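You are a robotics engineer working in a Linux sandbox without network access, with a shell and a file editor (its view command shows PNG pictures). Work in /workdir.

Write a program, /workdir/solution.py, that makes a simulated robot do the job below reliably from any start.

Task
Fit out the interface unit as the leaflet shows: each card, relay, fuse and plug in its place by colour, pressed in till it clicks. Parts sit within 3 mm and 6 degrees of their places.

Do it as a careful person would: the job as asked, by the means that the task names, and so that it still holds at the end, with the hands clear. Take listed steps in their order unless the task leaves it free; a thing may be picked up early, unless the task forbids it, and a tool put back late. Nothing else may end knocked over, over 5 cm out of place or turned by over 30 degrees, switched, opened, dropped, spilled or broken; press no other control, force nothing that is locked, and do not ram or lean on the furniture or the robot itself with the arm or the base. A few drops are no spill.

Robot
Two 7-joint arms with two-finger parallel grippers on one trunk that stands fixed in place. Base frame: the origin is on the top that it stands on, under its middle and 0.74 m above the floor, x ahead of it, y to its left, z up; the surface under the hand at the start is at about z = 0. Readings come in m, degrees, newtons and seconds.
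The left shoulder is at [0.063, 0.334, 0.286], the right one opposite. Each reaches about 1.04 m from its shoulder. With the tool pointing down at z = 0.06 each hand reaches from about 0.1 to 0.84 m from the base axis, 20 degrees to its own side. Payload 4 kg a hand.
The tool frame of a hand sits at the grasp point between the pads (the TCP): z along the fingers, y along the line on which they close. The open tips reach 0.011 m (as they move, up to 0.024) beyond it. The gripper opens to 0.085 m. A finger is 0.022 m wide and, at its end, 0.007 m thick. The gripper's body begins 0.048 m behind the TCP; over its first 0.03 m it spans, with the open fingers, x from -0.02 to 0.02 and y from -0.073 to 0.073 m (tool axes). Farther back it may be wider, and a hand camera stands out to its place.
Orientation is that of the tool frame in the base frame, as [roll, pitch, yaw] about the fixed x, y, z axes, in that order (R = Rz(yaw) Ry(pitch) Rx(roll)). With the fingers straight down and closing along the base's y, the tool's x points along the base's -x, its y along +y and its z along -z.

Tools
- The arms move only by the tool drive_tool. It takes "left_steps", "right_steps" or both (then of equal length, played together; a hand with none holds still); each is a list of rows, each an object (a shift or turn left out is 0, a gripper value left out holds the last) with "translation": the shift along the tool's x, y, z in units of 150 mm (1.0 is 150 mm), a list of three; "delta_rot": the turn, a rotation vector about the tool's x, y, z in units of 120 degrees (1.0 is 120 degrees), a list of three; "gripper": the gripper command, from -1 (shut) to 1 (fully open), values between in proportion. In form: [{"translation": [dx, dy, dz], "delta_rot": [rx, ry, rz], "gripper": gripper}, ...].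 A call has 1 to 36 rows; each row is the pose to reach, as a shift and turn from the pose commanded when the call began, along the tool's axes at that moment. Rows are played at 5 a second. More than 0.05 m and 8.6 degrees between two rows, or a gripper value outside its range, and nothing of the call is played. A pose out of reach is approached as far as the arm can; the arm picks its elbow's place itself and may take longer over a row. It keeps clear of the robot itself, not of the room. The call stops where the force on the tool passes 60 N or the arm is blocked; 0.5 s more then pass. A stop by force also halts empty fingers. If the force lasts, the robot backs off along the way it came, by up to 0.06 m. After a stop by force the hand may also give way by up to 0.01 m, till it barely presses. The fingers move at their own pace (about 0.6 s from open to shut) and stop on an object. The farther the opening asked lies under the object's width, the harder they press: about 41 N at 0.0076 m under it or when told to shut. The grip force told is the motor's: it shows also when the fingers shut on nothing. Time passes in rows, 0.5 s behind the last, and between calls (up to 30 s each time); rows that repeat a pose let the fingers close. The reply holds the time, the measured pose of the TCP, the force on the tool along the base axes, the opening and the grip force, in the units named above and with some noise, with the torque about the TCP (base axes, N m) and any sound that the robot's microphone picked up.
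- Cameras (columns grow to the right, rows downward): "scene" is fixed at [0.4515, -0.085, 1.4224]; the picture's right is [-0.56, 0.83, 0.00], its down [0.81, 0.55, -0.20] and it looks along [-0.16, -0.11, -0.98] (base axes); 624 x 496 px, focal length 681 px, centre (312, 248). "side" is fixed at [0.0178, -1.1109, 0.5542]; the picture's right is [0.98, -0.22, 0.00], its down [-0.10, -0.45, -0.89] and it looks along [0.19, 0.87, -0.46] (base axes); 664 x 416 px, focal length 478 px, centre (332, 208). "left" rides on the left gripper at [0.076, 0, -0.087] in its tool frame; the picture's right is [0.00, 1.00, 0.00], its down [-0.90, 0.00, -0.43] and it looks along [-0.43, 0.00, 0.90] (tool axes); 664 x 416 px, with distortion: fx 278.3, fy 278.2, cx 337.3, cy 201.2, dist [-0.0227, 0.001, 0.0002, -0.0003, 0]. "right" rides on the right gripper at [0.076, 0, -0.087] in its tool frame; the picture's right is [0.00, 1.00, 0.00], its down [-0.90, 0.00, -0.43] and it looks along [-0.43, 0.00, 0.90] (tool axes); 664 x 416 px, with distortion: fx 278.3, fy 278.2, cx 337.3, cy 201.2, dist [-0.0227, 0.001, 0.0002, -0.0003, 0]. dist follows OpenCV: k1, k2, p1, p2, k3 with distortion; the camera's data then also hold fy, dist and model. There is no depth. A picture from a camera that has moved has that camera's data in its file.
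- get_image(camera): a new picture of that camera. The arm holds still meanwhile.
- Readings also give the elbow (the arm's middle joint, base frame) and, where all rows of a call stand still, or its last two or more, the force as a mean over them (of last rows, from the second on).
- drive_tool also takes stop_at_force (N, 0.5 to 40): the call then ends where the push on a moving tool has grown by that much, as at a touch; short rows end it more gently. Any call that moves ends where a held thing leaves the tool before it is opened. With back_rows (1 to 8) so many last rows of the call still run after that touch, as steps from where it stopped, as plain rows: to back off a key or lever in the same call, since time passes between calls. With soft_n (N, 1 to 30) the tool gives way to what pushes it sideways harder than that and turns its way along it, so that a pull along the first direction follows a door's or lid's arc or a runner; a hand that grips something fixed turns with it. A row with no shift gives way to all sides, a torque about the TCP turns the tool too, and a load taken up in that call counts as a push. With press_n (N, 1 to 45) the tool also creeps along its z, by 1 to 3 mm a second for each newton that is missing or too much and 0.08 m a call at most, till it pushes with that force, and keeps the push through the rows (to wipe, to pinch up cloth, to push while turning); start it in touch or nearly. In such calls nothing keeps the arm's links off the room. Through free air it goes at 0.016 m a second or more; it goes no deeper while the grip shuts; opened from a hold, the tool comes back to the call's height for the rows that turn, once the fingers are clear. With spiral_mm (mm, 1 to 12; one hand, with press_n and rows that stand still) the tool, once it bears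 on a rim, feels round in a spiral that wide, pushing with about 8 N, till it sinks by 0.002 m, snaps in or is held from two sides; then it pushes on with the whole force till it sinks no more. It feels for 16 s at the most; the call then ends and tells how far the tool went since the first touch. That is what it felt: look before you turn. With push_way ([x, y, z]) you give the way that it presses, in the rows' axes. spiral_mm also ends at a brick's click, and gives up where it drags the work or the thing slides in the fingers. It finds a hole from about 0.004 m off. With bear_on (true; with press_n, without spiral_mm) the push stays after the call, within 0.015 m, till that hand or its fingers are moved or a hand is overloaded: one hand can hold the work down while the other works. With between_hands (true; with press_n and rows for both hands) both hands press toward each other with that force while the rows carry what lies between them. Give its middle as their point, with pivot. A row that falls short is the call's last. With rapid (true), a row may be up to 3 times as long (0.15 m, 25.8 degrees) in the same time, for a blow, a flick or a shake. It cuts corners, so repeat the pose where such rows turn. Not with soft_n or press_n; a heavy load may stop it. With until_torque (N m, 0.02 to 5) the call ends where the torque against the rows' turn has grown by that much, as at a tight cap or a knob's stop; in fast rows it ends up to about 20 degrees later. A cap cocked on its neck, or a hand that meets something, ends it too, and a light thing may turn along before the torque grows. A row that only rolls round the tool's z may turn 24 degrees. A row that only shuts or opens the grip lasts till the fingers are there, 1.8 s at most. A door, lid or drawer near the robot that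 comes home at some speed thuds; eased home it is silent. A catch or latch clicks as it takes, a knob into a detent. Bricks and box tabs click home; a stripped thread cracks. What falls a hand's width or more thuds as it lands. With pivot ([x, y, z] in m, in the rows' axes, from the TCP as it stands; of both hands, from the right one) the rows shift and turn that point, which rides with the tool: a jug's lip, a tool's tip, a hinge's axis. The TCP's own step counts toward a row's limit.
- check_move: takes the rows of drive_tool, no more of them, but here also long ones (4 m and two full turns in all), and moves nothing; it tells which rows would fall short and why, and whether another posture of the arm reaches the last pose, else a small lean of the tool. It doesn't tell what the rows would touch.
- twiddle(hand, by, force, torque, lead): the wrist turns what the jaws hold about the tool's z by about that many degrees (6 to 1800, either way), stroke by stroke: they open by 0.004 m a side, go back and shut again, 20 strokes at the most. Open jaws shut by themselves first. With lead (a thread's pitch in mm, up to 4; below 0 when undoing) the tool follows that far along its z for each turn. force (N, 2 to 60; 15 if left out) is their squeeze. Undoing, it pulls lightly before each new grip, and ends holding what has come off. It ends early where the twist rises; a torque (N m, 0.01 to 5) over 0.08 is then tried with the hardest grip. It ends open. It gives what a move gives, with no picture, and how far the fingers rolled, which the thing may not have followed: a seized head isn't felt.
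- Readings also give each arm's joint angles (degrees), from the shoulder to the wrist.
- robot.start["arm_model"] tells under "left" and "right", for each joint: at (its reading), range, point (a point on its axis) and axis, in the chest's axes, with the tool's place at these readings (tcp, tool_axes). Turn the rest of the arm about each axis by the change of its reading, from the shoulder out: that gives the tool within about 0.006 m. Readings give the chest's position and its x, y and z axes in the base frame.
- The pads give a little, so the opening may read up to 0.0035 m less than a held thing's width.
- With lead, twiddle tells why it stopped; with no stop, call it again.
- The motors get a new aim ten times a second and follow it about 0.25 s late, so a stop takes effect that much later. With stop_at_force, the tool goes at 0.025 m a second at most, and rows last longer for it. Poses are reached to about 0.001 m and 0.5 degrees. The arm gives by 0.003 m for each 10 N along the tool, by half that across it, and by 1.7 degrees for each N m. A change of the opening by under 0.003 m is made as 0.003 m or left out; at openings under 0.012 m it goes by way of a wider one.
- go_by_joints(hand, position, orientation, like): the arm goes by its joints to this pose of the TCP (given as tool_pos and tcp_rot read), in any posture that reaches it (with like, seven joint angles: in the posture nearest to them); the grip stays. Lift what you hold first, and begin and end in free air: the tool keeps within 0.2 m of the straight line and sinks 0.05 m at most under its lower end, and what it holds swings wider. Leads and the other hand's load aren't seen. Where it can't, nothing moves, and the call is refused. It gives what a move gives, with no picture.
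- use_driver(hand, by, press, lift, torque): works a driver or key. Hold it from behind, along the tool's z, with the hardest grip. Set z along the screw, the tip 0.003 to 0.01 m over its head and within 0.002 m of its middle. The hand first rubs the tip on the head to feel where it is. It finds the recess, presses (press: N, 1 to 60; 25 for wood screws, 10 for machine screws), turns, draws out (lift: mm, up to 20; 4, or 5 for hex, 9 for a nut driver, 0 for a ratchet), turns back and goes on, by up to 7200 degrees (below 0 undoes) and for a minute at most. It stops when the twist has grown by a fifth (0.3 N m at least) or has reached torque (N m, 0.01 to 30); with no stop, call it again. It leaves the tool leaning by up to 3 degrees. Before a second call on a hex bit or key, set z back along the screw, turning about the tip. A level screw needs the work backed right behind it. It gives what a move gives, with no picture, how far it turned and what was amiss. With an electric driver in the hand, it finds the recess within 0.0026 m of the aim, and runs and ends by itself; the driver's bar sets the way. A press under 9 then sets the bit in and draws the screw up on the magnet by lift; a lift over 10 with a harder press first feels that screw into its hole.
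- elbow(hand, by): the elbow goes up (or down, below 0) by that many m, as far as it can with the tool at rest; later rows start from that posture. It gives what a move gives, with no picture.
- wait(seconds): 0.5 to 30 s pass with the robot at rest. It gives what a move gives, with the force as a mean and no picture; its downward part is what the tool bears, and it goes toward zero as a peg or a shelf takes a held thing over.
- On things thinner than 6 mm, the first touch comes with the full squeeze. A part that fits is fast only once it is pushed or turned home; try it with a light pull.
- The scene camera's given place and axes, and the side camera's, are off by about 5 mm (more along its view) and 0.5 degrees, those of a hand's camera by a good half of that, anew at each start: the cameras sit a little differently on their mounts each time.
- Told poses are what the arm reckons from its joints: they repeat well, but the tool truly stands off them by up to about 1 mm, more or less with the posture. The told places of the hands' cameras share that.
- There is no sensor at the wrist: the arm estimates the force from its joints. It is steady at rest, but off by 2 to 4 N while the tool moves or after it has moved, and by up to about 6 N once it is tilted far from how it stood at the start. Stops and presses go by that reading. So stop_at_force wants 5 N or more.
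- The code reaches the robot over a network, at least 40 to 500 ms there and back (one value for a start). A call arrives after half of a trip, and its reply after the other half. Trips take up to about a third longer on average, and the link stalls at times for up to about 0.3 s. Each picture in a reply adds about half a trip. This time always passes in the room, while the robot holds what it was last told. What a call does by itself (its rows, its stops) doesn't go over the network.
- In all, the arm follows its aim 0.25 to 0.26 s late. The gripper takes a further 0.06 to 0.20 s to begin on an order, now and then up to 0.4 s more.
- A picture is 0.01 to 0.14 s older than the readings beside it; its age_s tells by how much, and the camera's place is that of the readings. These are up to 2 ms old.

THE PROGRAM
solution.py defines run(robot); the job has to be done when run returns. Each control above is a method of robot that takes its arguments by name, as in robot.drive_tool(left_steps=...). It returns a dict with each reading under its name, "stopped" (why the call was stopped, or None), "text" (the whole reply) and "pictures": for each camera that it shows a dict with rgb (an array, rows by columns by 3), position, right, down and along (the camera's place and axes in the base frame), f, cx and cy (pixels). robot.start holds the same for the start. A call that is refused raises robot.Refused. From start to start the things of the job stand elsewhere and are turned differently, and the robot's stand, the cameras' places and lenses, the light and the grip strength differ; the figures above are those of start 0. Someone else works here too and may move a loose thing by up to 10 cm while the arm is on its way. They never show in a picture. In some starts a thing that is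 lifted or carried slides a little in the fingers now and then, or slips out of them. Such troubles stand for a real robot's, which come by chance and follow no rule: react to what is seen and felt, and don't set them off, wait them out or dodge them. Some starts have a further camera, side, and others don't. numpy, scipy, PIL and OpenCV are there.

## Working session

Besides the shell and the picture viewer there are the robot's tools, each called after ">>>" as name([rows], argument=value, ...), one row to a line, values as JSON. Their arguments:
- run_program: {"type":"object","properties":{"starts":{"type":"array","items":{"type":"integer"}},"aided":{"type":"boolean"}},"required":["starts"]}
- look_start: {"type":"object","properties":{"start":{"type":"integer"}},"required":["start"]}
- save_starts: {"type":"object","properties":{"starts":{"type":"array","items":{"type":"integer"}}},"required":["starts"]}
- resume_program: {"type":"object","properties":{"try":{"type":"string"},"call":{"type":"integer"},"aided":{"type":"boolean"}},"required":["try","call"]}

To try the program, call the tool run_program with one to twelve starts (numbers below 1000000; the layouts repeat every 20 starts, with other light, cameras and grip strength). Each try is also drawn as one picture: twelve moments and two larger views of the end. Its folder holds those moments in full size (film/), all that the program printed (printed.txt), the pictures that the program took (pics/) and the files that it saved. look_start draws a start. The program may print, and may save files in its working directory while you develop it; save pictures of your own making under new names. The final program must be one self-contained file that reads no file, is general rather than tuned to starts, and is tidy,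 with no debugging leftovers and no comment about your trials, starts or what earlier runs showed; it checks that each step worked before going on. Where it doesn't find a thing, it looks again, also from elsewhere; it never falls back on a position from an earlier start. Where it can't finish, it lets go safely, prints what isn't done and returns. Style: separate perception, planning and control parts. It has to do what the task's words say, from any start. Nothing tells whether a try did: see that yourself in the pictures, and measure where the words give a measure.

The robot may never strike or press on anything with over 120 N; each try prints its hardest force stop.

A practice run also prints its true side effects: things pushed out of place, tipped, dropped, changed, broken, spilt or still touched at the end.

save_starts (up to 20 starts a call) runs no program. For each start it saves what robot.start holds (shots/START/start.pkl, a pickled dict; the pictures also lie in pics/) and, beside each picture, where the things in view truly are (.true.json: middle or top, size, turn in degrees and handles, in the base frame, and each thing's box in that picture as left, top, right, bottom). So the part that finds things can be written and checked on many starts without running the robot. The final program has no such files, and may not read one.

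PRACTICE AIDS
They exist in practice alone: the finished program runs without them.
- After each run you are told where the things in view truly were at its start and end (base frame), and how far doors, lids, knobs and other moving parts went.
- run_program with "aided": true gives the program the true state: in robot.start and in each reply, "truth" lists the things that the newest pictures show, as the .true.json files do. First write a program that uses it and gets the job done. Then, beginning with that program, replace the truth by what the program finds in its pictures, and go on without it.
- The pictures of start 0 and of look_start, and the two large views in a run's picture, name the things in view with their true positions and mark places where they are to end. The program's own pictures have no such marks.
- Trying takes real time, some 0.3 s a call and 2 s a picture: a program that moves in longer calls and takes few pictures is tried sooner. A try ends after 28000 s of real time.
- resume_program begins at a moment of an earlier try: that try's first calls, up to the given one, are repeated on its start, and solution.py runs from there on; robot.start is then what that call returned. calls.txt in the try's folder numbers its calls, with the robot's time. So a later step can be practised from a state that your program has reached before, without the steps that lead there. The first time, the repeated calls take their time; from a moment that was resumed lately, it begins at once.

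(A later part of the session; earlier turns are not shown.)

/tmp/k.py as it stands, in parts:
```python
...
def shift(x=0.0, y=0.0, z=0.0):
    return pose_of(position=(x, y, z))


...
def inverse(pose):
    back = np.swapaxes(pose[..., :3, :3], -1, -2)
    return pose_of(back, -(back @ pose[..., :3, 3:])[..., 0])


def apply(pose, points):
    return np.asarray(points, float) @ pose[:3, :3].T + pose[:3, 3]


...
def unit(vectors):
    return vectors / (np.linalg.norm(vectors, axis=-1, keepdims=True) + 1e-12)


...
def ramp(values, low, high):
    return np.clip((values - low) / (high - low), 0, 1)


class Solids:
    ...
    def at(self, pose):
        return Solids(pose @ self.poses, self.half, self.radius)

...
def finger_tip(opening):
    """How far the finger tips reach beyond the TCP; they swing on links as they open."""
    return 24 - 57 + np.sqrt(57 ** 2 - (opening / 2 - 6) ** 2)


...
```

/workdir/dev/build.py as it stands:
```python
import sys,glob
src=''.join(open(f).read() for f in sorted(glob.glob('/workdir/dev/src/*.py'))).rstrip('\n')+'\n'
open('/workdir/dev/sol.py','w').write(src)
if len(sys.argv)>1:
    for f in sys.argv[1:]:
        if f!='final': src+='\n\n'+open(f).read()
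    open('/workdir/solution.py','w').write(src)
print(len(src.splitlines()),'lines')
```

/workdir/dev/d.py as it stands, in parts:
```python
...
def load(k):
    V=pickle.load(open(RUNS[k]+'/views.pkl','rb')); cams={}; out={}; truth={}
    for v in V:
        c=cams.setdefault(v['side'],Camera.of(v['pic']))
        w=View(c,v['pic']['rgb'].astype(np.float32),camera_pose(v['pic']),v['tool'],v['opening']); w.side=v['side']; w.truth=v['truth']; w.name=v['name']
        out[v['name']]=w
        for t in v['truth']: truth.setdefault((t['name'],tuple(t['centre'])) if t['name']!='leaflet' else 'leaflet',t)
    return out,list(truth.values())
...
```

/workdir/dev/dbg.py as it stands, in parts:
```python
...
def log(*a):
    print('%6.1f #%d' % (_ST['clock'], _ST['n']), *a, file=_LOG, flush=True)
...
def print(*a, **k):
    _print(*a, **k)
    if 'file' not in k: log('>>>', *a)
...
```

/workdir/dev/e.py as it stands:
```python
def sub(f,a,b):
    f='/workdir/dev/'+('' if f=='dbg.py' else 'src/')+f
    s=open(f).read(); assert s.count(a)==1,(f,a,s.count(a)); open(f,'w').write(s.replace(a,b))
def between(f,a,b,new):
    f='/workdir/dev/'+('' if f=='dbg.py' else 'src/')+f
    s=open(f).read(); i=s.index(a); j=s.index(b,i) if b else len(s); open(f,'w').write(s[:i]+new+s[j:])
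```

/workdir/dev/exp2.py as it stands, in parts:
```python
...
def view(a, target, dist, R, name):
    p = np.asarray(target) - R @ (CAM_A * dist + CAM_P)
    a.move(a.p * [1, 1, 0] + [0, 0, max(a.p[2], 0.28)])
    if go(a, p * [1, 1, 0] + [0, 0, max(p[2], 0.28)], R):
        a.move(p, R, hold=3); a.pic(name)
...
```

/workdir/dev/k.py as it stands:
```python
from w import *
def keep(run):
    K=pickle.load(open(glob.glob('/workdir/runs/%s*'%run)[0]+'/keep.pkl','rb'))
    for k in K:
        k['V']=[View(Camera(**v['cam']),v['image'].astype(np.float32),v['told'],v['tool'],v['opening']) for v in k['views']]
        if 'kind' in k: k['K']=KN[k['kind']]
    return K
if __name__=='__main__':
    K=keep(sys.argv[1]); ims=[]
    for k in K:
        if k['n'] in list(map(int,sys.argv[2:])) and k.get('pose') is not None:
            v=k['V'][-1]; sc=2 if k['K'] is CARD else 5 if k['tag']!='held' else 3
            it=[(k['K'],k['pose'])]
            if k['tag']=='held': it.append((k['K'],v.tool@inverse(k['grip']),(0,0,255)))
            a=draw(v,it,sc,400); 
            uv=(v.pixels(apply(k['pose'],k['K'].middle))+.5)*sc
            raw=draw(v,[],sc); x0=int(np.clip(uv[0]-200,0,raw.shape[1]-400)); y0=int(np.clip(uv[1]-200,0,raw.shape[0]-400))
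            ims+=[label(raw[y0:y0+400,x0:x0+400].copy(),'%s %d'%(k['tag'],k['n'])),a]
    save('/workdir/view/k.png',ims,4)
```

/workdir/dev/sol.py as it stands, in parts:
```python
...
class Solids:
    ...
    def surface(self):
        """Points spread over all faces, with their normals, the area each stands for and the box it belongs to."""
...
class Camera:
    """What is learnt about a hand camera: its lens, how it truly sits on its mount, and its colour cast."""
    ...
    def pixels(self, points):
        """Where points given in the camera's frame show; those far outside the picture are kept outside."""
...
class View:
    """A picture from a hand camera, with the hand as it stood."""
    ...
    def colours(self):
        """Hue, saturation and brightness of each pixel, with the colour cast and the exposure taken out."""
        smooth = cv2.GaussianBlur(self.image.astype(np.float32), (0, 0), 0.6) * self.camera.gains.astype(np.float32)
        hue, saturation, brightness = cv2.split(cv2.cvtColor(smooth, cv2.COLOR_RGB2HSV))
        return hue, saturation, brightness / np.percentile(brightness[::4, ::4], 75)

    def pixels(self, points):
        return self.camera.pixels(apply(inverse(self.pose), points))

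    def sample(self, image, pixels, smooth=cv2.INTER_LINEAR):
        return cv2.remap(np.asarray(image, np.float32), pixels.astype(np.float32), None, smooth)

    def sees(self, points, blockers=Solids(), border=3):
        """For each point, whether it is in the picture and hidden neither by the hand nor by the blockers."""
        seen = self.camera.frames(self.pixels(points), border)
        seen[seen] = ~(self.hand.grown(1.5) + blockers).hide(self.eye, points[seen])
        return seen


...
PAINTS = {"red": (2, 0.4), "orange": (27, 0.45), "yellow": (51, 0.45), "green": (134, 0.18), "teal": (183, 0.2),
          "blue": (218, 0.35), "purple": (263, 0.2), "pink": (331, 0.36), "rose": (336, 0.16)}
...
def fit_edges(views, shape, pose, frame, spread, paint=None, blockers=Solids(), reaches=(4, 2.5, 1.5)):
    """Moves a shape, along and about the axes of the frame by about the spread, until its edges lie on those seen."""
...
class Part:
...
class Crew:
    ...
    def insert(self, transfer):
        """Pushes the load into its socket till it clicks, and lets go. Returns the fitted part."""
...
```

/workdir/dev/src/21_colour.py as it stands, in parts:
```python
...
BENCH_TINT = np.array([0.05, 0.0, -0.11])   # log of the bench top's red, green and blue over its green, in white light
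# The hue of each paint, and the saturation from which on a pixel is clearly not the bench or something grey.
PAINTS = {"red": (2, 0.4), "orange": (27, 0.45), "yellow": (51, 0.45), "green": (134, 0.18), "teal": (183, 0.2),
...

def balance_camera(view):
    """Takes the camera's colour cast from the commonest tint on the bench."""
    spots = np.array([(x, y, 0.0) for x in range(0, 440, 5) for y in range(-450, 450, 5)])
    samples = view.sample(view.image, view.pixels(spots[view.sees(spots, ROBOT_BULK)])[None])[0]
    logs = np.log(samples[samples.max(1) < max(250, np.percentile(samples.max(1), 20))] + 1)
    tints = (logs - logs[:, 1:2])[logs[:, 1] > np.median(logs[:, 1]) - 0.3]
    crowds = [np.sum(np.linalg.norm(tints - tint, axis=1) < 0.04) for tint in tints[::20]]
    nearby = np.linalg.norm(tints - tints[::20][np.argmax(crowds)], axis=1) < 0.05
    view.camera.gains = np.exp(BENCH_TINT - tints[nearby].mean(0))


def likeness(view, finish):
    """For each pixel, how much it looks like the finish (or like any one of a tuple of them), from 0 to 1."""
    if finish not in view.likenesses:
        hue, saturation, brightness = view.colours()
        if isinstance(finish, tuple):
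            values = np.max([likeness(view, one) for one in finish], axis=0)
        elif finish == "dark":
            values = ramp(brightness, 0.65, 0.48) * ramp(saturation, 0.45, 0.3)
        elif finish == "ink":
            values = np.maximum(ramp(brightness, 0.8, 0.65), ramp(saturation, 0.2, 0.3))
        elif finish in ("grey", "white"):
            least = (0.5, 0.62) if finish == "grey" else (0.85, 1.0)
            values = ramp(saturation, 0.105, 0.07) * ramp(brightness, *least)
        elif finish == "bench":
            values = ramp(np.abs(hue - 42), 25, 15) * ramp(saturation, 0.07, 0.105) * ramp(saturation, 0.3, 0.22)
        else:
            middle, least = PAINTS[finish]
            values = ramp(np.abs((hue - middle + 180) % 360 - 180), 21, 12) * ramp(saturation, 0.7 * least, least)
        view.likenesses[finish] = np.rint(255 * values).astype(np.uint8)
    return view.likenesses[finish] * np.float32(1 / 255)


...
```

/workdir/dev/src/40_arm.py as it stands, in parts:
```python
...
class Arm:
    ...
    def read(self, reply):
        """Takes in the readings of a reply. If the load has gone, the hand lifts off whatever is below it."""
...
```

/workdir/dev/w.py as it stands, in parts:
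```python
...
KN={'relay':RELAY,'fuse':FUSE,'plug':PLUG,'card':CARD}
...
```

```bash
cd /workdir && python3 dev/k.py 046_start216 396 421 322 348 && ls runs/046_start216/pics | grep -E "^(37[4-9]|38[0-9])" ; cat dev/w.py | head -40
```

```text
385_right.json
385_right.png
from d import *
KN={'relay':RELAY,'fuse':FUSE,'plug':PLUG,'card':CARD}
WANT=['red','white','yellow','green','blue','orange','purple','purple','orange','pink','teal','green','green']
class FakeRobot:
    def __init__(s,k):
        s.start=pickle.load(open('/workdir/shots/%d/start.pkl'%k,'rb'))
def true_part(t):
    kind=KN[t['name'].split()[-1]]; col=t['name'].split()[0]; c=np.array(t['centre'])*1000
    if t['tilt']>45:
        yaw=t['yaw']+(0 if kind is RELAY else 180)
        return Part(kind,col,flat_pose(c[0],c[1],yaw)@kind.lyings[0],True)
    return Part(kind,col,shift(z=6 if kind is CARD else 16-kind.foot)@tpose(t))
def world(k):
    V,T,U=loadc(k)
    g=lambda n:tpose([t for t in T if t['name']==n][0])
    b=Bench(U,g('leaflet')@shift(0,-96.5),g('relay holder'),g('red plug-in card'),[true_part(t) for t in T if t['name'].split()[-1] in KN],{},Solids())
    r=FakeRobot(k)
    return b,[Arm(r,s) for s in ('left','right')]
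```

View /workdir/view/k.png

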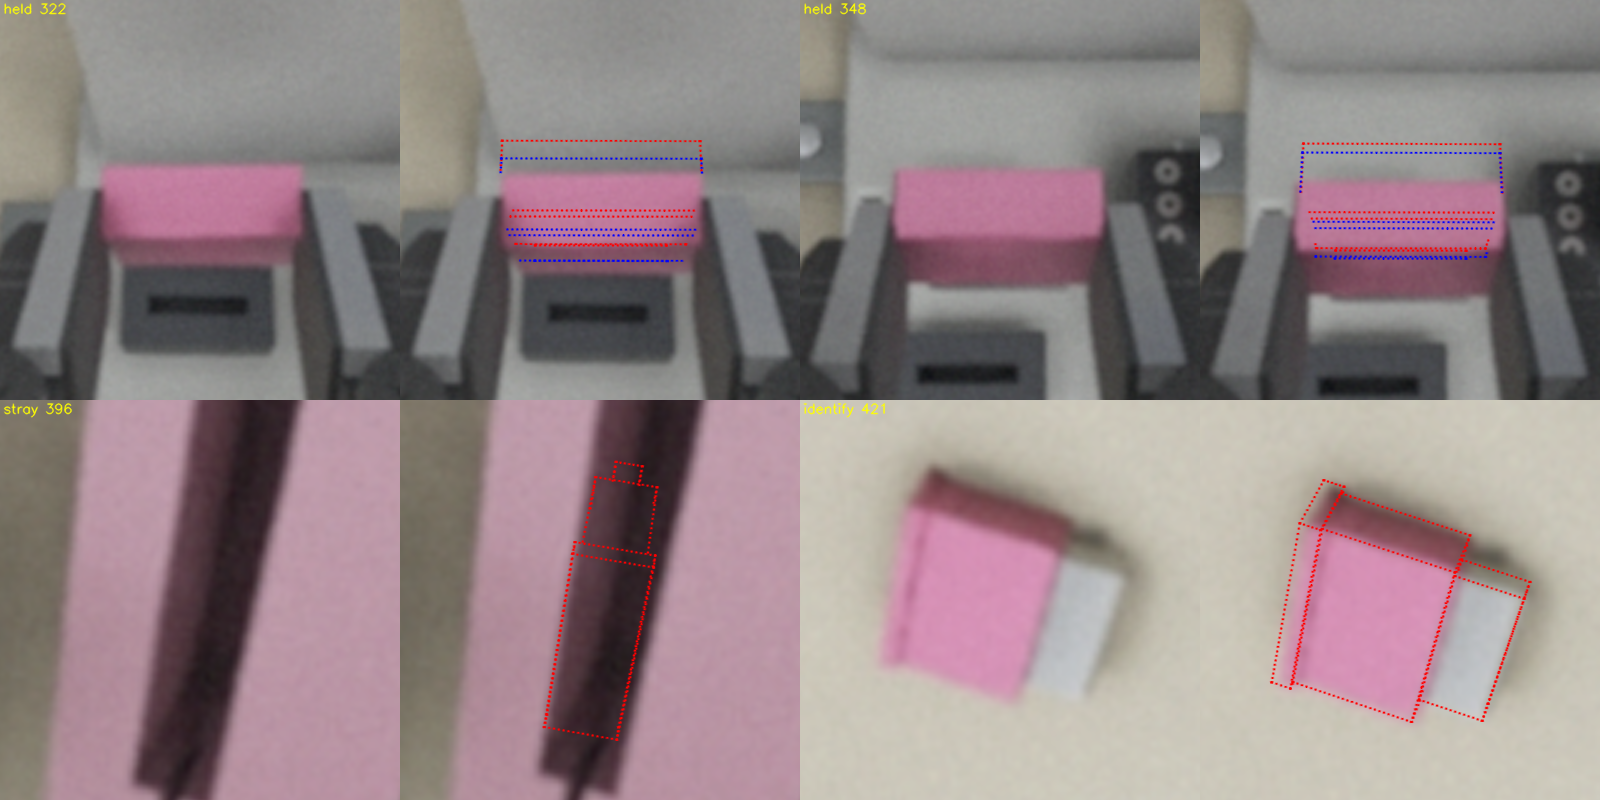

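```bash
cd /workdir && for s in 213 214 221 211; do echo "--- $s"; grep -vE "sight|locate|spots|move short" runs/046_start$s/log.txt | grep -B4 -A12 -E "did not close|does not show|not where" | cut -c1-170; done
```

```text
--- 213
 543.9 #232   top orange relay 24 ('left', array([354.5,  77.6,  91.7]), -90)
 554.2 #237   press 26.0  [ 0.4  0.2 -3. ] z 92.4 F [-5.5, 4.6, 25.2] w 0.0 None 
 556.8 #239 == socket 9 pink fuse loose left STAGED cost 7.0 grip 2.1 w 30 tilt 2/2 cam+0.0 [ 200.3 -268.3] cpu 66
 569.2 #243 refit pink fuse sup 0.76 agr 0.98 seen 1.00 moved [-0.1  0.5 -1.9  0.1  0.  -0. ] truth None
 578.8 #249 >>> Setback: the fingers did not close properly on the pink fuse.
 634.8 #264 holder -97 ['teal fuse', 'green plug']
 648.8 #269 identify pink fuse 2 [  34.4 -125.2] ['0.54/0.89'] None
 666.6 #278 identify green plug 2 [151.4 -80.2] ['0.58/0.93', '0.38/0.92', '0.36/0.89'] None
 666.6 #278 SURVEYED missing []
 666.6 #278 == socket 9 pink fuse loose left STAGED cost 7.4 grip 2.2 w 30 tilt 3/3 cam+0.1 [ 288.3 -266.2] cpu 93
 687.7 #283 refit pink fuse sup 0.70 agr 0.92 seen 1.00 moved [ 0.1 -0.6  0.3 -0.3 -0.   0. ] truth None
 705.1 #292 == socket 9 pink fuse loose left  cost 5.0 grip 4.3 w 30 tilt 47/40 cam-0.6 [280.6 197.7] cpu 94
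 722.0 #298 refit pink fuse sup 0.75 agr 0.95 seen 1.00 moved [-0.  -0.7 -0.6 -0.1 -0.   0. ] truth None
 737.9 #306 held pink fuse sup 0.69 agr 0.73 seen 0.79 moved [ 0.4  0.5  0.4 -0.   0.1  0. ] truth None
 745.3 #310   press 18.0  [ -0.9  -0.6 -12.9] z 55.1 F [-3.7, 0.3, 19.3] w 30.0 snap 
 750.0 #313   top pink fuse 12 ('left', array([280.6, 197.7,  71.7]), -60)
 760.1 #318   press 26.0  [ 0.4 -0.4 -2.9] z 72.0 F [-3.9, 2.8, 24.8] w 0.0 None 
--- 214
 730.1 #355   top teal fuse 24 ('right', array([279. ,  58.2,  71.7]), 0)
 737.1 #360   press 26.0  [ 0.2  1.9 -3.1] z 71.9 F [-1.3, -2.5, 25.7] w 0.0 None 
 739.4 #362 == socket 11 green plug loose left  cost 5.4 grip 4.0 w 27 tilt 40/50 cam-0.8 [279.1  18.2] cpu 104
 754.6 #368 refit green plug sup 0.63 agr 0.99 seen 1.00 moved [-0.  -0.1  0.6 -0.9 -0.  -0. ] truth None
 762.5 #374 >>> Setback: the fingers did not close properly on the green plug.
 811.5 #388 holder -90 []
 819.2 #392 identify green plug 2 [ 165.4 -144. ] ['0.63/0.91', '0.37/0.85', '0.35/0.87'] None
 834.7 #400 identify green plug 2 [108.1   2.9] ['0.53/0.84', '0.29/0.79', '0.21/0.82'] None
 834.7 #400 SURVEYED missing []
 834.7 #400 == socket 11 green plug loose right  cost 6.0 grip 3.7 w 27 tilt 50/40 cam-0.6 [279.1  18.2] cpu 124
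 844.2 #403 refit green plug sup 0.72 agr 0.96 seen 1.00 moved [ 0.  -0.  -1.3  1.4  0.   0. ] truth None
 862.1 #413 held green plug sup 0.51 agr 0.88 seen 0.77 moved [ 0.1  0.6  0.1 -0.   0.1 -0. ] truth None
 868.2 #417   press 18.0  [ -0.8  -0.2 -11.4] z 51.9 F [-1.4, -3.2, 15.9] w 26.7 snap 
 872.1 #420   top green plug 24 ('right', array([279.1,  18.2,  68.7]), -30)
 883.0 #426   press 26.0  [ 0.4  1.  -1. ] z 70.6 F [-1.3, -2.9, 24.6] w 0.0 None 
 885.1 #428 == socket 12 green plug loose right STAGED cost 6.4 grip 2.1 w 28 tilt 10/10 cam+0.2 [ 486.6 -303.6] cpu 128
 900.1 #431 refit green plug sup 0.77 agr 1.00 seen 0.45 moved [-0.  -0.   1.1  0.  -0.   0. ] truth None
--- 221
 669.1 #330   press 26.0  [ 0.1 -0.6 -1.5] z 70.3 F [-3.0, 2.0, 25.9] w 0.0 None 
 671.4 #332 == socket 12 green plug loose left  cost 5.4 grip 3.6 w 27 tilt 55/35 cam-0.6 [ 280.9 -122.3] cpu 83
 684.7 #336 refit green plug sup 0.74 agr 0.98 seen 1.00 moved [ 0.   1.1  1.4  0.  -0.   0. ] truth None
 698.6 #343 held green plug sup 0.49 agr 0.22 seen 0.75 moved [ 0.1  0.5  0.1 -0.   0.  -0. ] truth None
 698.6 #343 >>> Setback: the green plug does not show in the fingers as it should.
 763.1 #368 holder -89 []
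 772.4 #373 identify green plug 2 [ 183.3 -266.3] ['0.64/0.91', '0.47/0.87', '0.31/0.88'] None
 772.4 #373 SURVEYED missing []
 772.4 #373 == socket 12 green plug loose right  cost 5.6 grip 3.9 w 27 tilt 45/45 cam+0.7 [ 280.9 -122.3] cpu 102
 787.0 #379 refit green plug sup 0.55 agr 0.56 seen 1.00 moved [-0.  -1.1 -2.2  0.5 -0.  -0. ] truth None
 793.0 #384   REFUSED right it found no way there; nothing moved
 811.5 #388 held green plug sup 0.68 agr 0.80 seen 0.79 moved [ 0.8  0.   0.9  0.  -0.  -0. ] truth None
 817.5 #392   press 18.0  [  0.1   0.  -10.5] z 52.8 F [-0.3, -0.1, 18.8] w 26.7 snap 
 821.9 #395   top green plug 24 ('right', array([ 280.9, -122.3,   68.7]), -89)
 831.0 #400   press 26.0  [ 0.   0.1 -1.4] z 70.9 F [-1.6, -4.4, 23.9] w 0.0 None 
 839.2 #406 inplace True red card sup 0.66 agr 0.94 seen 1.00 0.7 0.5
 839.2 #406 inplace True white card sup 0.64 agr 0.73 seen 1.00 0.8 0.4
--- 211
 476.0 #196   top purple relay 24 ('left', array([353.7,  57.9,  91.7]), -30)
 486.8 #202   press 26.0  [ 0.6 -0.4 -1.9] z 92.8 F [-7.0, 5.1, 24.8] w 0.0 None 
 489.1 #204 == socket 7 purple relay loose right  cost 3.5 grip 1.7 w 28 tilt 45/45 cam-0.7 [353.6  17.9] cpu 64
 510.4 #211 refit purple relay sup 0.05 agr 0.00 seen 1.00 moved [ 0.  -0.   0.1  0.3 -0.   0. ] truth None
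 510.4 #211 >>> Setback: the purple relay is not where it was.
 565.4 #227 holder -90 ['green plug']
 574.8 #231 identify orange relay 2 [ 312.3 -339. ] ['0.72/0.93', '0.37/0.89', '0.20/0.80'] None
 585.2 #236 identify purple relay 2 [453.6 -42.2] ['0.64/0.89', '0.35/0.83', '0.18/0.81'] None
 596.7 #242 identify pink fuse 2 [ 102.4 -236.8] ['0.62/0.82'] None
 600.9 #244 identify teal fuse 2 [ 189.4 -227.9] ['0.57/0.82'] None
 609.3 #248 identify green plug 2 [  84.5 -104.8] ['0.65/0.91', '0.32/0.88', '0.31/0.87'] None
 609.3 #248 SURVEYED missing []
 609.3 #248 == socket 7 purple relay loose left  cost 3.1 grip 1.7 w 28 tilt 40/50 cam-0.8 [353.6  17.9] cpu 97
 626.3 #252 refit purple relay sup 0.76 agr 0.99 seen 1.00 moved [ 0.1 -0.   0.2 -0.1  0.   0. ] truth None
 643.4 #258 held purple relay sup 0.49 agr 0.98 seen 0.72 moved [ 0.5  0.   0.3  0.  -0.   0. ] truth None
 650.2 #262   press 18.0  [ 0.4 -0.8 -1.6] z 71.6 F [-5.4, 1.0, 18.2] w 28.0 None 
 654.3 #263   press 36.0 3 [ 0.  -1.1 -7.5] z 64.1 F [-3.4, -0.7, 1.2] w 28.0 snap  it sank and bears again, or is held from two sides; the commanded pose is now t
```

```bash
cd /workdir && python3 dev/k.py 046_start221 343 379 388 336; cat dev/h5.py | head -50; ls runs | wc -l; ls runs/*/keep.pkl | wc -l; du -sh runs; df -h /workdir | tail -1
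```

```text
from h3 import *
def seam(view,pose,pads):
    swings=np.arange(-4,4.01,0.1)
    poses=pads@turn('y',swings)@inverse(pads)@pose
    side=np.sign(apply(inverse(pose),view.eye)[0])
    line=[(0.9*side,y,18.2) for y in range(-23,36,2)]
    points=np.array([apply(one,line) for one in poses])
    vis=view.sees(points.reshape(-1,3),CARD.solids[3].at(pose).grown(1)).reshape(points.shape[:2]).mean(1)>0.5
    colours=view.sample(view.image,view.pixels(points))*view.camera.gains
    green=np.median(colours@(-0.5,1,-0.5),1)
    drops=np.convolve(green,np.repeat([-0.1,0.1],10),'valid')*np.convolve(vis,np.ones(20)/20,'valid').round(2).astype(int)
    j=drops.argmax()
    return swings[j+10]-0.05,drops[j],green[j:j+10].mean(),green[j+10:j+20].mean()
C=card(); R={1:[],-1:[]}
for i,h in enumerate(H):
    v=mk(h['views'][0]); pose=v.tool@inverse(h['grip']); pads=v.tool@shift(z=finger_tip(v.opening)-10)
    side=np.sign(pose[:3,0]@v.tool[:3,0]); lean=np.degrees(h['source'][2,0]); s0=-side*(2+lean)
    g=inverse(pads@turn('y',s0)@inverse(pads)@pose)@v.tool
    f=fit_held(v,Part(C,h['colour'],h['source']),g); t=swing_of(v,g,f.pose)
    s,d,a,b=seam(v,f.pose,pads)
    if d>3: R[side].append((s,t[4]+s))
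    if i%4==0 or abs(s)>0.6 or d<6: print(i,'%+d t%d'%(side,tilts(v.tool)),'fit %.2f/%.2f'%(f.support,f.agreement),t[[0,2,4]].round(1),'seam %+.2f drop %.1f (%.1f %.1f)'%(s,d,a,b))
for s in R: print(s,len(R[s]),np.median(R[s],0),np.std(R[s],0))
124
71
5.7G	runs
/dev/vda        252G  7.5G   74G  10% /
```

View /workdir/view/k.png

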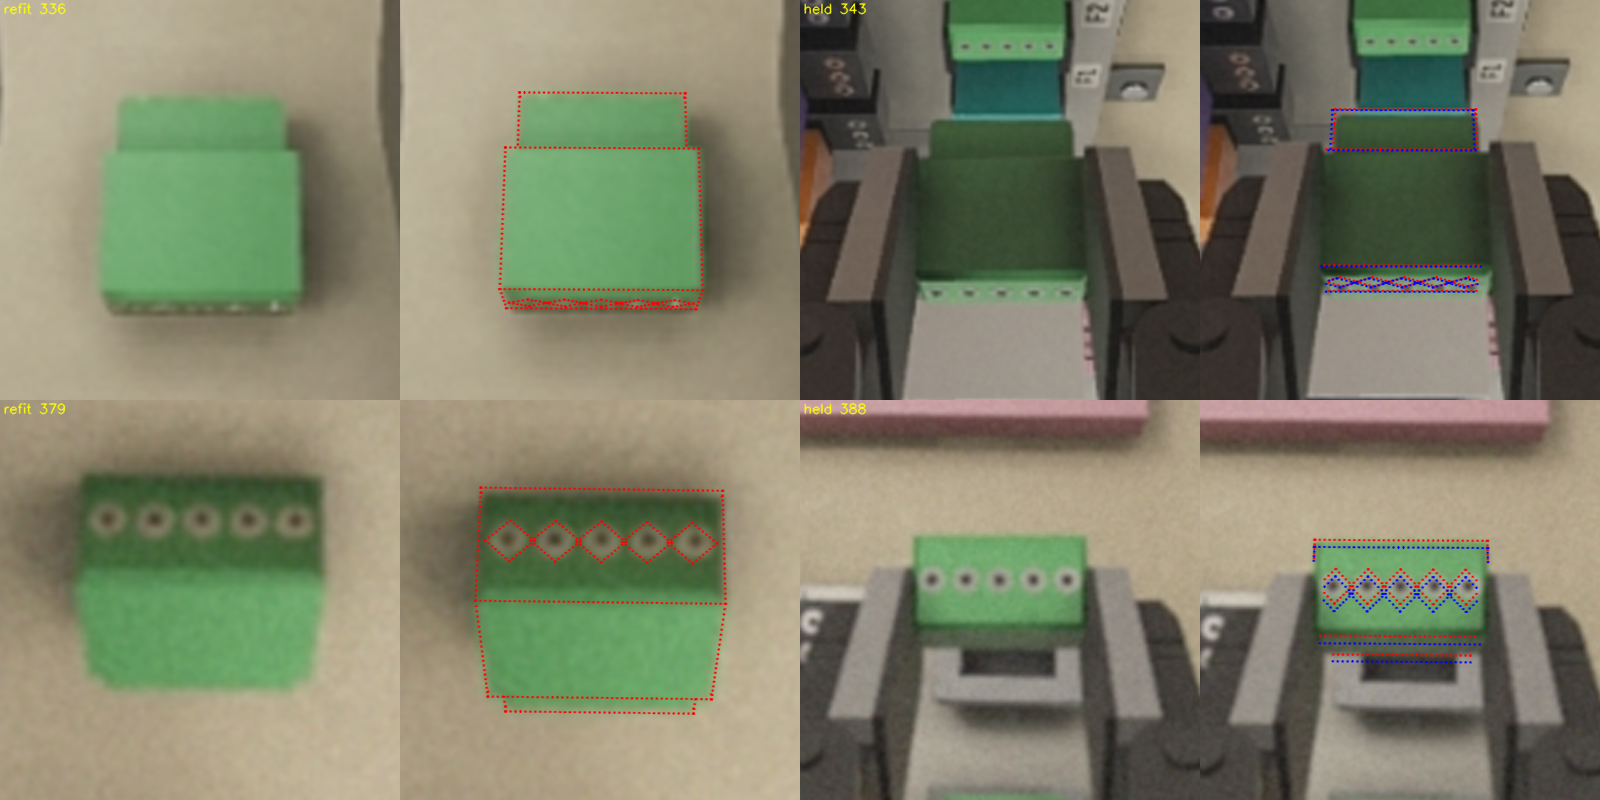

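```bash
cd /workdir && cat > dev/h6.py <<'EOF'
from k import *
out=[]
for d in sorted(glob.glob('/workdir/runs/0[34]*/keep.pkl')):
    run=d.split('/')[-2]
    try: K=pickle.load(open(d,'rb'))
    except Exception as e: continue
    for k in K:
        if k['tag'] in('held',):
            k['run']=run; out.append(k)
pickle.dump(out,open('/workdir/dev/held.pkl','wb')); print(len(out))
EOF
python3 dev/h6.py; ls -la dev/held.pkl; cat dev/d.py | head -30
```

```text
543
-rw-r--r-- 1 agent agent 450803918 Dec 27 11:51 dev/held.pkl
import sys,pickle,glob,numpy as np,cv2,time
sys.path.insert(0,'/workdir/dev')
import subprocess; subprocess.run([sys.executable,'/workdir/dev/build.py'],stdout=subprocess.DEVNULL)
from sol import *
import sol
from cam import save
np.set_printoptions(suppress=True,linewidth=200,precision=2)
RUNS={}
for f in ['runs/009_start0']+sorted(glob.glob('/workdir/runs/010_*'))+sorted(glob.glob('/workdir/runs/011_*')):
    s=int(f.split('start')[-1])
    if s not in (25,26,30): RUNS[s%20]=f if f[0]=='/' else '/workdir/'+f
def load(k):
    V=pickle.load(open(RUNS[k]+'/views.pkl','rb')); cams={}; out={}; truth={}
    for v in V:
        c=cams.setdefault(v['side'],Camera.of(v['pic']))
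        w=View(c,v['pic']['rgb'].astype(np.float32),camera_pose(v['pic']),v['tool'],v['opening']); w.side=v['side']; w.truth=v['truth']; w.name=v['name']
        out[v['name']]=w
        for t in v['truth']: truth.setdefault((t['name'],tuple(t['centre'])) if t['name']!='leaflet' else 'leaflet',t)
    return out,list(truth.values())
def draw(view,items,sc=2,crop=None,gamma=0.8,dots=False):
    im=cv2.resize((255*(np.clip(view.image,0,255)/255)**gamma).astype(np.uint8),None,fx=sc,fy=sc,interpolation=cv2.INTER_CUBIC)
    allp=[]
    for shape,pose,*col in items:
        col=col[0] if col else (255,0,0)
        E=apply(pose,shape.edges.reshape(-1,3)).reshape(-1,2,3)
        P=np.concatenate([np.linspace(a,b,int(np.linalg.norm(view.pixels(a)-view.pixels(b)).clip(0,600)*sc/5)+2) for a,b in E])
        P=P[view.sees(P,shape.solids.at(pose))]
        uv=(view.pixels(P)+0.5)*sc-0.5; allp.append(uv)
        for p in uv: cv2.circle(im,(int(p[0]*16),int(p[1]*16)),9,col,-1,cv2.LINE_AA,4)
    if crop:
```

```bash
cd /workdir && cat > dev/h7.py <<'EOF'
from k import *
H=pickle.load(open('/workdir/dev/held.pkl','rb'))
R={}
for k in H:
    v=k['views'][0]; v=View(Camera(**v['cam']),v['image'],v['told'],v['tool'],v['opening']); K=KN[k['kind']]
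    if k['colour']=='white': continue
    pts,nor,ar,bx=K.solids.at(k['pose']).surface()
    hue,sat,bri=v.colours()
    for b,f in enumerate(K.finishes):
        if f not in('paint','green'): continue
        col=k['colour'] if f=='paint' else 'board'
        for face in range(3):
          for sg in (0,1):
            idx=np.flatnonzero(bx==b)[face*50:(face+1)*50][sg::2]
            p=pts[idx]; 
            if (unit(v.eye-p)*nor[idx]).sum(1).mean()<0.35 or ar[idx].sum()<150: continue
            s=v.sees(p,K.solids.at(k['pose']))
            if s.sum()<12: continue
            px=v.pixels(p[s])[None]
            c=PAINTS['green' if col=='board' else col][0]
            h=(v.sample(hue,px,cv2.INTER_NEAREST)[0]-c+180)%360-180
            R.setdefault((k['kind'],col),[]).append((np.median(h),np.median(v.sample(sat,px)[0]),np.median(v.sample(bri,px)[0])))
for key,r in sorted(R.items()):
    r=np.array(r); print(key,len(r),'dhue',np.percentile(r[:,0],[0,3,50,97,100]).round(),'sat',np.percentile(r[:,1],[0,3,50]),'bri',np.percentile(r[:,2],[0,3,50]))
EOF
python3 dev/h7.py
```

```text
('card', 'blue') 101 dhue [-2.  1.  4.  5.  5.] sat [0.44 0.49 0.57] bri [0.4  0.43 0.66]
('card', 'board') 127 dhue [-24. -20.  -9.   4.   6.] sat [0.23 0.24 0.28] bri [0.4  0.41 0.45]
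('card', 'green') 120 dhue [-8. -7. -1.  4.  5.] sat [0.35 0.37 0.46] bri [0.39 0.43 0.57]
('card', 'red') 111 dhue [-1. -0.  2.  6.  7.] sat [0.47 0.5  0.6 ] bri [0.49 0.56 0.72]
('card', 'yellow') 99 dhue [-6. -6. -4. -2. -1.] sat [0.54 0.59 0.69] bri [0.61 0.65 0.86]
('fuse', 'pink') 50 dhue [-1.  0.  8. 13. 15.] sat [0.12 0.3  0.46] bri [0.45 0.48 0.63]
('fuse', 'teal') 66 dhue [-5. -3. -2.  1.  2.] sat [0.35 0.37 0.62] bri [0.27 0.33 0.47]
('plug', 'green') 147 dhue [-24. -18.  -6.  -1.  -1.] sat [0.25 0.34 0.41] bri [0.35 0.37 0.47]
('relay', 'orange') 101 dhue [-10.  -9.  -6.   2.   2.] sat [0.49 0.51 0.66] bri [0.49 0.5  0.7 ]
('relay', 'purple') 145 dhue [-6. -5. -1.  6. 10.] sat [0.17 0.27 0.45] bri [0.35 0.38 0.6 ]
```

```bash
cd /workdir && cat > /tmp/ed.py <<'EOF'
import sys; sys.path.insert(0,'/workdir/dev')
from e import *
between('21_colour.py','# The hue of each paint','\n\ndef balance_camera','''# For each paint: its hue, by how much the light may change that, and the saturation from which on a pixel is clearly
# not the bench or something grey.
PAINTS = {"red": (2, 12, 0.4), "orange": (25, 12, 0.45), "yellow": (51, 12, 0.45), "green": (128, 17, 0.18),
          "teal": (183, 12, 0.2), "blue": (218, 12, 0.35), "purple": (263, 12, 0.2), "pink": (334, 12, 0.36),
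          "rose": (336, 12, 0.16)}
''')
sub('21_colour.py','''            middle, least = PAINTS[finish]
            values = ramp(np.abs((hue - middle + 180) % 360 - 180), 21, 12) * ramp(saturation, 0.7 * least, least)
''','''            middle, leeway, least = PAINTS[finish]
            astray = np.abs((hue - middle + 180) % 360 - 180)
            values = ramp(astray, leeway + 9, leeway) * ramp(saturation, 0.7 * least, least)
''')
EOF
python3 /tmp/ed.py; sed -i 's/"orange": (25/"orange": (27/' dev/src/21_colour.py
cat > dev/h8.py <<'EOF'
from k import *
H=pickle.load(open('/workdir/dev/held.pkl','rb'))
res=[]
for j,k in enumerate(H):
    if j%2!=int(sys.argv[1]): continue
    v=k['views'][0]; view=View(Camera(**v['cam']),v['image'],v['told'],v['tool'],v['opening']); K=KN[k['kind']]
    part=Part(K,k['colour'],k['source']); grip=k['grip']
    pose, pads = view.tool @ inverse(grip), view.tool @ shift(z=finger_tip(view.opening) - 10)
    sight = apply(inverse(pose), view.eye) - part.kind.middle
    up = min(pose[2, :3], part.pose[2, :3], key=lambda way: abs(way @ sight))
    slides = np.arange(-4.5, 13, 1.5)
    fits = [fit_edges([view], part.kind, pose @ shift(*-slide * up), pads, (0.3, 0.5, 0.3, 0.2, 0.3, 0.2), paint=part.colour, reaches=(2.5, 2, 1.5)) for slide in slides]
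    res.append(dict(j=j,run=k['run'],n=k['n'],kind=k['kind'],colour=k['colour'],cur=np.allclose(up,pose[2,:3]),sup=[f.support for f in fits],agr=[f.agreement for f in fits],
        sl=[-(inverse(pose)@f.pose)[:3,3]@up for f in fits],poses=[f.pose for f in fits]))
pickle.dump(res,open('/tmp/h8_%s.pkl'%sys.argv[1],'wb'))
EOF
python3 dev/build.py; (OMP_NUM_THREADS=1 python3 dev/h8.py 0 & sleep 3; OMP_NUM_THREADS=1 python3 dev/h8.py 1; wait); cat > dev/h9.py <<'EOF'
import pickle,numpy as np
np.set_printoptions(suppress=True,linewidth=220,precision=2)
R=sorted(pickle.load(open('/tmp/h8_0.pkl','rb'))+pickle.load(open('/tmp/h8_1.pkl','rb')),key=lambda r:r['j'])
S=np.arange(-4.5,13,1.5)
def choose(r,neg):
    m=np.array(r['sup'])*np.array(r['agr'])**2*np.exp(-np.where(S<0,-S/neg,S/25))
    return m.argmax() if m.max()>1.1*m[3] else 3
for r in R:
    a,b=choose(r,1e-3),choose(r,15)
    if abs(r['sl'][a]-r['sl'][b])>0.6: print(r['run'],r['n'],r['colour'],r['kind'],r['cur'],'old %.1f %.2f/%.2f new %.1f %.2f/%.2f'%(r['sl'][a],r['sup'][a],r['agr'][a],r['sl'][b],r['sup'][b],r['agr'][b]))
B=[choose(r,15) for r in R]
for r,b in zip(R,B):
    if r['sup'][b]<0.33 or r['agr'][b]<0.5: print('low',r['run'],r['n'],r['colour'],r['kind'],'%.1f %.2f/%.2f'%(r['sl'][b],r['sup'][b],r['agr'][b]))
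EOF
python3 dev/h9.py
```

```text
2065 lines
030_start101 95 yellow card True old 1.8 0.73/0.67 new -1.5 0.63/0.80
030_start106 326 purple relay False old -0.3 0.46/0.80 new -1.4 0.73/0.81
030_start108 411 teal fuse False old -0.1 0.32/0.99 new -1.3 0.73/1.00
031_start116 287 green plug False old -0.3 0.47/0.89 new -1.3 0.63/0.87
031_start118 176 orange relay True old 0.4 0.37/0.96 new -1.1 0.58/0.97
034_start152 136 blue card True old 0.1 0.65/0.70 new -1.4 0.60/0.82
035_start201 153 orange relay True old -0.5 0.34/0.96 new -1.8 0.59/0.98
035_start202 69 red card True old -0.1 0.42/0.74 new -1.6 0.53/0.76
035_start202 104 yellow card True old 0.2 0.57/0.74 new -3.0 0.49/0.97
035_start204 269 orange relay False old 0.1 0.52/0.77 new -0.9 0.69/0.78
035_start208 213 orange relay False old -0.3 0.49/0.70 new -1.2 0.40/0.86
035_start208 244 pink fuse False old -0.6 0.39/0.95 new -1.5 0.62/0.99
035_start209 237 pink fuse False old -0.4 0.27/0.92 new -1.1 0.49/1.00
045_start210 305 orange relay True old -0.0 0.28/0.96 new -1.2 0.74/0.97
046_start212 412 pink fuse False old -0.2 0.18/0.80 new -3.0 0.49/1.00
046_start216 163 orange relay False old -0.0 0.44/0.76 new -1.1 0.58/0.79
046_start216 296 orange relay False old 0.1 0.46/0.72 new -1.0 0.49/0.79
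046_start216 322 pink fuse False old 2.9 0.26/0.60 new -2.2 0.54/0.99
046_start216 334 pink fuse False old 1.8 0.25/0.55 new -3.5 0.35/1.00
046_start216 348 pink fuse False old 1.5 0.20/0.50 new -4.5 0.24/1.00
046_start216 469 teal fuse False old 1.3 0.20/0.80 new -1.8 0.48/1.00
046_start217 223 orange relay True old 0.0 0.36/0.98 new -0.9 0.62/0.98
low 030_start106 145 white card 0.2 0.48/0.46
low 031_start118 98 white card 3.1 0.62/0.40
low 035_start201 287 green plug 0.2 0.32/0.99
low 035_start206 89 white card -0.4 0.70/0.47
low 035_start209 270 green plug 0.2 0.30/0.88
low 046_start212 193 green card -0.2 0.26/0.88
low 046_start216 348 pink fuse -4.5 0.24/1.00
low 046_start217 415 green plug -0.1 0.26/1.00
low 046_start218 96 white card -0.4 0.53/0.48
low 046_start218 202 purple relay -0.3 0.30/0.88
```

```bash
cd /workdir && cat >> dev/h9.py <<'EOF'
print()
H=pickle.load(open('/workdir/dev/held.pkl','rb'))
import re
for r in R:
    a,b=choose(r,1e-3),choose(r,15)
    if abs(r['sl'][a]-r['sl'][b])>0.6:
        L=open('/workdir/runs/%s/log.txt'%r['run']).read().splitlines()
        i=[i for i,l in enumerate(L) if '#%d held'%r['n'] in l][0]
        old=H[r['j']]['pose']
        print(r['run'],r['n'],r['kind'],'tool should move by',(old-r['poses'][b])[:3,3].round(1),'%.2f -> %.2f'%(r['sup'][a],r['sup'][b]), 'accepted' if choose(r,6)!=a else '')
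        for l in L[i+1:i+7]:
            if ' press ' in l: print('      ',l[12:75],'snap' if 'snap' in l else '')
            if 'snap' in l: break
EOF
python3 dev/h9.py | sed -n '/^$/,$p'
```

```text
030_start101 95 card tool should move by [ 0.8 -0.5 -3.2] 0.73 -> 0.63 
        press 18.0  [ -0.4   0.1 -11.5] F [-3.3, 2.2, 12.0] w 30.0 sna snap
030_start106 326 relay tool should move by [-0.1  1.1 -0.1] 0.46 -> 0.73 accepted
         press 18.0  [  0.2   0.7 -10.6] F [2.2, 3.1, 14.3] w 28.1 sna snap
030_start108 411 fuse tool should move by [ 0.   1.2 -0.2] 0.32 -> 0.73 accepted
         press 18.0  [  0.8  -0.2 -10.4] F [3.6, -2.3, 15.0] w 29.9 sn snap
031_start116 287 plug tool should move by [-0.4  0.  -1. ] 0.47 -> 0.63 
         press 18.0  [  0.4  -1.1 -10.4] F [-0.4, 0.0, 16.3] w 14.7 sn snap
031_start118 176 relay tool should move by [ 0.   0.1 -1.4] 0.37 -> 0.58 accepted
         press 18.0  [  0.3  -0.8 -11.4] F [-4.8, -5.7, 18.2] w 28.0 s snap
034_start152 136 card tool should move by [ 0.6  0.2 -1.4] 0.65 -> 0.60 
         press 18.0  [-0.1  0.5 -5.8] F [-1.8, 0.4, 16.9] w 30.0 None  
         press 36.0  [ 0.5  0.5 -4.2] F [-3.7, -3.9, 34.7] w 30.0 snap snap
035_start201 153 relay tool should move by [-0.  -0.1 -1.3] 0.34 -> 0.59 accepted
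         press 18.0  [-0.1 -0.3 -2.8] F [-0.2, -2.7, 17.1] w 27.9 None 
         press 36.0 3 [-0.2 -2.5 -8.1] F [1.1, 0.1, 1.0] w 27.9 snap : snap
035_start202 69 card tool should move by [ 0.6 -0.1 -1.5] 0.42 -> 0.53 
        press 18.0  [ 0.1  0.8 -5.1] F [-3.9, -3.5, 17.1] w 30.0 None  
        press 36.0  [ 1.1  0.  -8.4] F [-4.8, -3.5, 20.1] w 30.0 snap  snap
035_start202 104 card tool should move by [ 0.9  0.4 -3.1] 0.57 -> 0.49 
         press 18.0  [ 0.   0.5 -6.3] F [-0.8, -5.7, 17.9] w 30.0 None 
         press 36.0  [ 0.7 -0.1 -4.6] F [-3.7, -11.4, 37.3] w 30.0 sna snap
035_start204 269 relay tool should move by [-0.   1.  -0.1] 0.52 -> 0.69 
         press 18.0  [ 0.2 -0.1 -9.6] F [-1.3, 1.6, 17.8] w 28.0 snap  snap
035_start208 213 relay tool should move by [ 0.   0.9 -0.1] 0.49 -> 0.40 
         press 18.0  [ 0.2 -0.2 -6.1] F [-3.3, -11.1, 17.7] w 28.0 sna snap
035_start208 244 fuse tool should move by [-0.1  0.8 -0.3] 0.39 -> 0.62 accepted
         press 18.0  [  0.3   0.5 -10.5] F [0.8, 0.0, 9.6] w 30.0 snap snap
035_start209 237 fuse tool should move by [ 0.1  0.8 -0.2] 0.27 -> 0.49 accepted
         press 18.0  [  0.4  -0.3 -10. ] F [-2.0, -7.8, 17.9] w 30.0 s snap
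045_start210 305 relay tool should move by [-0.1 -0.  -1.2] 0.28 -> 0.74 accepted
         press 18.0  [  1.   -1.5 -11.2] z 63.4 F [-0.5, -4.5, 18.3] w snap
046_start212 412 fuse tool should move by [-0.   2.8 -0.2] 0.18 -> 0.49 accepted
         press 18.0  [  0.7   0.3 -10.9] z 61.2 F [-2.7, -2.1, 17.5] w snap
046_start216 163 relay tool should move by [-0.   1.1 -0.1] 0.44 -> 0.58 accepted
         press 18.0  [ -0.4   1.1 -11.7] z 59.5 F [3.8, 2.1, 17.7] w 2 snap
046_start216 296 relay tool should move by [-0.   1.1 -0.1] 0.46 -> 0.49 
         press 18.0  [ 0.4 -0.1 -7.8] z 63.1 F [2.7, 1.5, 18.5] w 28.1 snap
046_start216 322 fuse tool should move by [-0.   5.1 -0.1] 0.26 -> 0.54 accepted
         press 18.0  [ 0.8 -0.1 -0.9] z 64.1 F [4.7, -0.1, 16.4] w 29. 
         press 36.0 3 [ 2.1 -0.2 -0.9] z 63.2 F [-0.4, 5.0, 7.0] w 29. 
         press 36.0 3 [ -0.8  -6.2 -15. ] z 48.2 F [1.4, -1.3, 2.6] w  
         press 36.0  [-0.3 -0.7 -1.5] z 46.7 F [3.8, -4.6, 38.3] w 29. 
         press 36.0 5 [-7.4 -2.6 -3.3] z 43.4 F [0.1, 1.8, 5.8] w 29.6 
046_start216 334 fuse tool should move by [-0.6  5.2  0.6] 0.25 -> 0.35 accepted
         press 18.0  [-0.9 -0.1 -5.6] z 58.4 F [1.3, -3.4, 17.9] w 29. 
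         press 36.0  [-0.1  0.1 -0.6] z 57.8 F [3.7, -3.3, 34.0] w 29. 
         press 36.0 3 [ 1.6 -3.3 -7.7] z 50.1 F [0.7, 0.6, 0.7] w 29.6 
         press 36.0  [ 0.1 -0.9 -1.1] z 49.0 F [2.4, -3.6, 35.4] w 29. 
         press 36.0 3 [ 1.1 -0.3 -4.2] z 44.8 F [0.0, 0.1, 1.6] w 29.6 
046_start216 348 fuse tool should move by [ 0.1  5.9 -1.5] 0.20 -> 0.24 accepted
         press 18.0  [ -0.3  -0.8 -13.8] z 50.6 F [1.5, -1.6, 18.0] w  
         press 36.0  [-0.1 -1.  -6.2] z 44.4 F [2.7, -6.6, 31.7] w 28. 
         press 36.0 3 [-3.6  0.5  1.7] z 46.1 F [-0.6, -1.2, 12.3] w 2 
         press 36.0  [-0.1 -0.3 -1.8] z 44.3 F [1.6, -5.5, 38.5] w 28. 
         press 36.0 3 [ 9.4 -1.4  3.3] z 47.6 F [1.4, 4.4, 0.9] w 28.9 
046_start216 469 fuse tool should move by [ 0.1  3.1 -0.2] 0.20 -> 0.48 accepted
         press 18.0  [ 0.  -0.3 -0.2] z 67.1 F [3.7, 0.6, 17.2] w 29.9 
         press 36.0 3 [  1.2   1.8 -18.6] z 48.5 F [2.2, -0.2, 2.4] w  snap
046_start217 223 relay tool should move by [-0.   0.1 -0.9] 0.36 -> 0.62 accepted
         press 18.0  [-0.6 -0.4 -3.2] z 68.7 F [-0.8, -3.3, 16.5] w 28 
         press 36.0 3 [-1.1 -1.6 -7.8] z 60.9 F [0.5, 0.8, 1.1] w 28.0 snap
```

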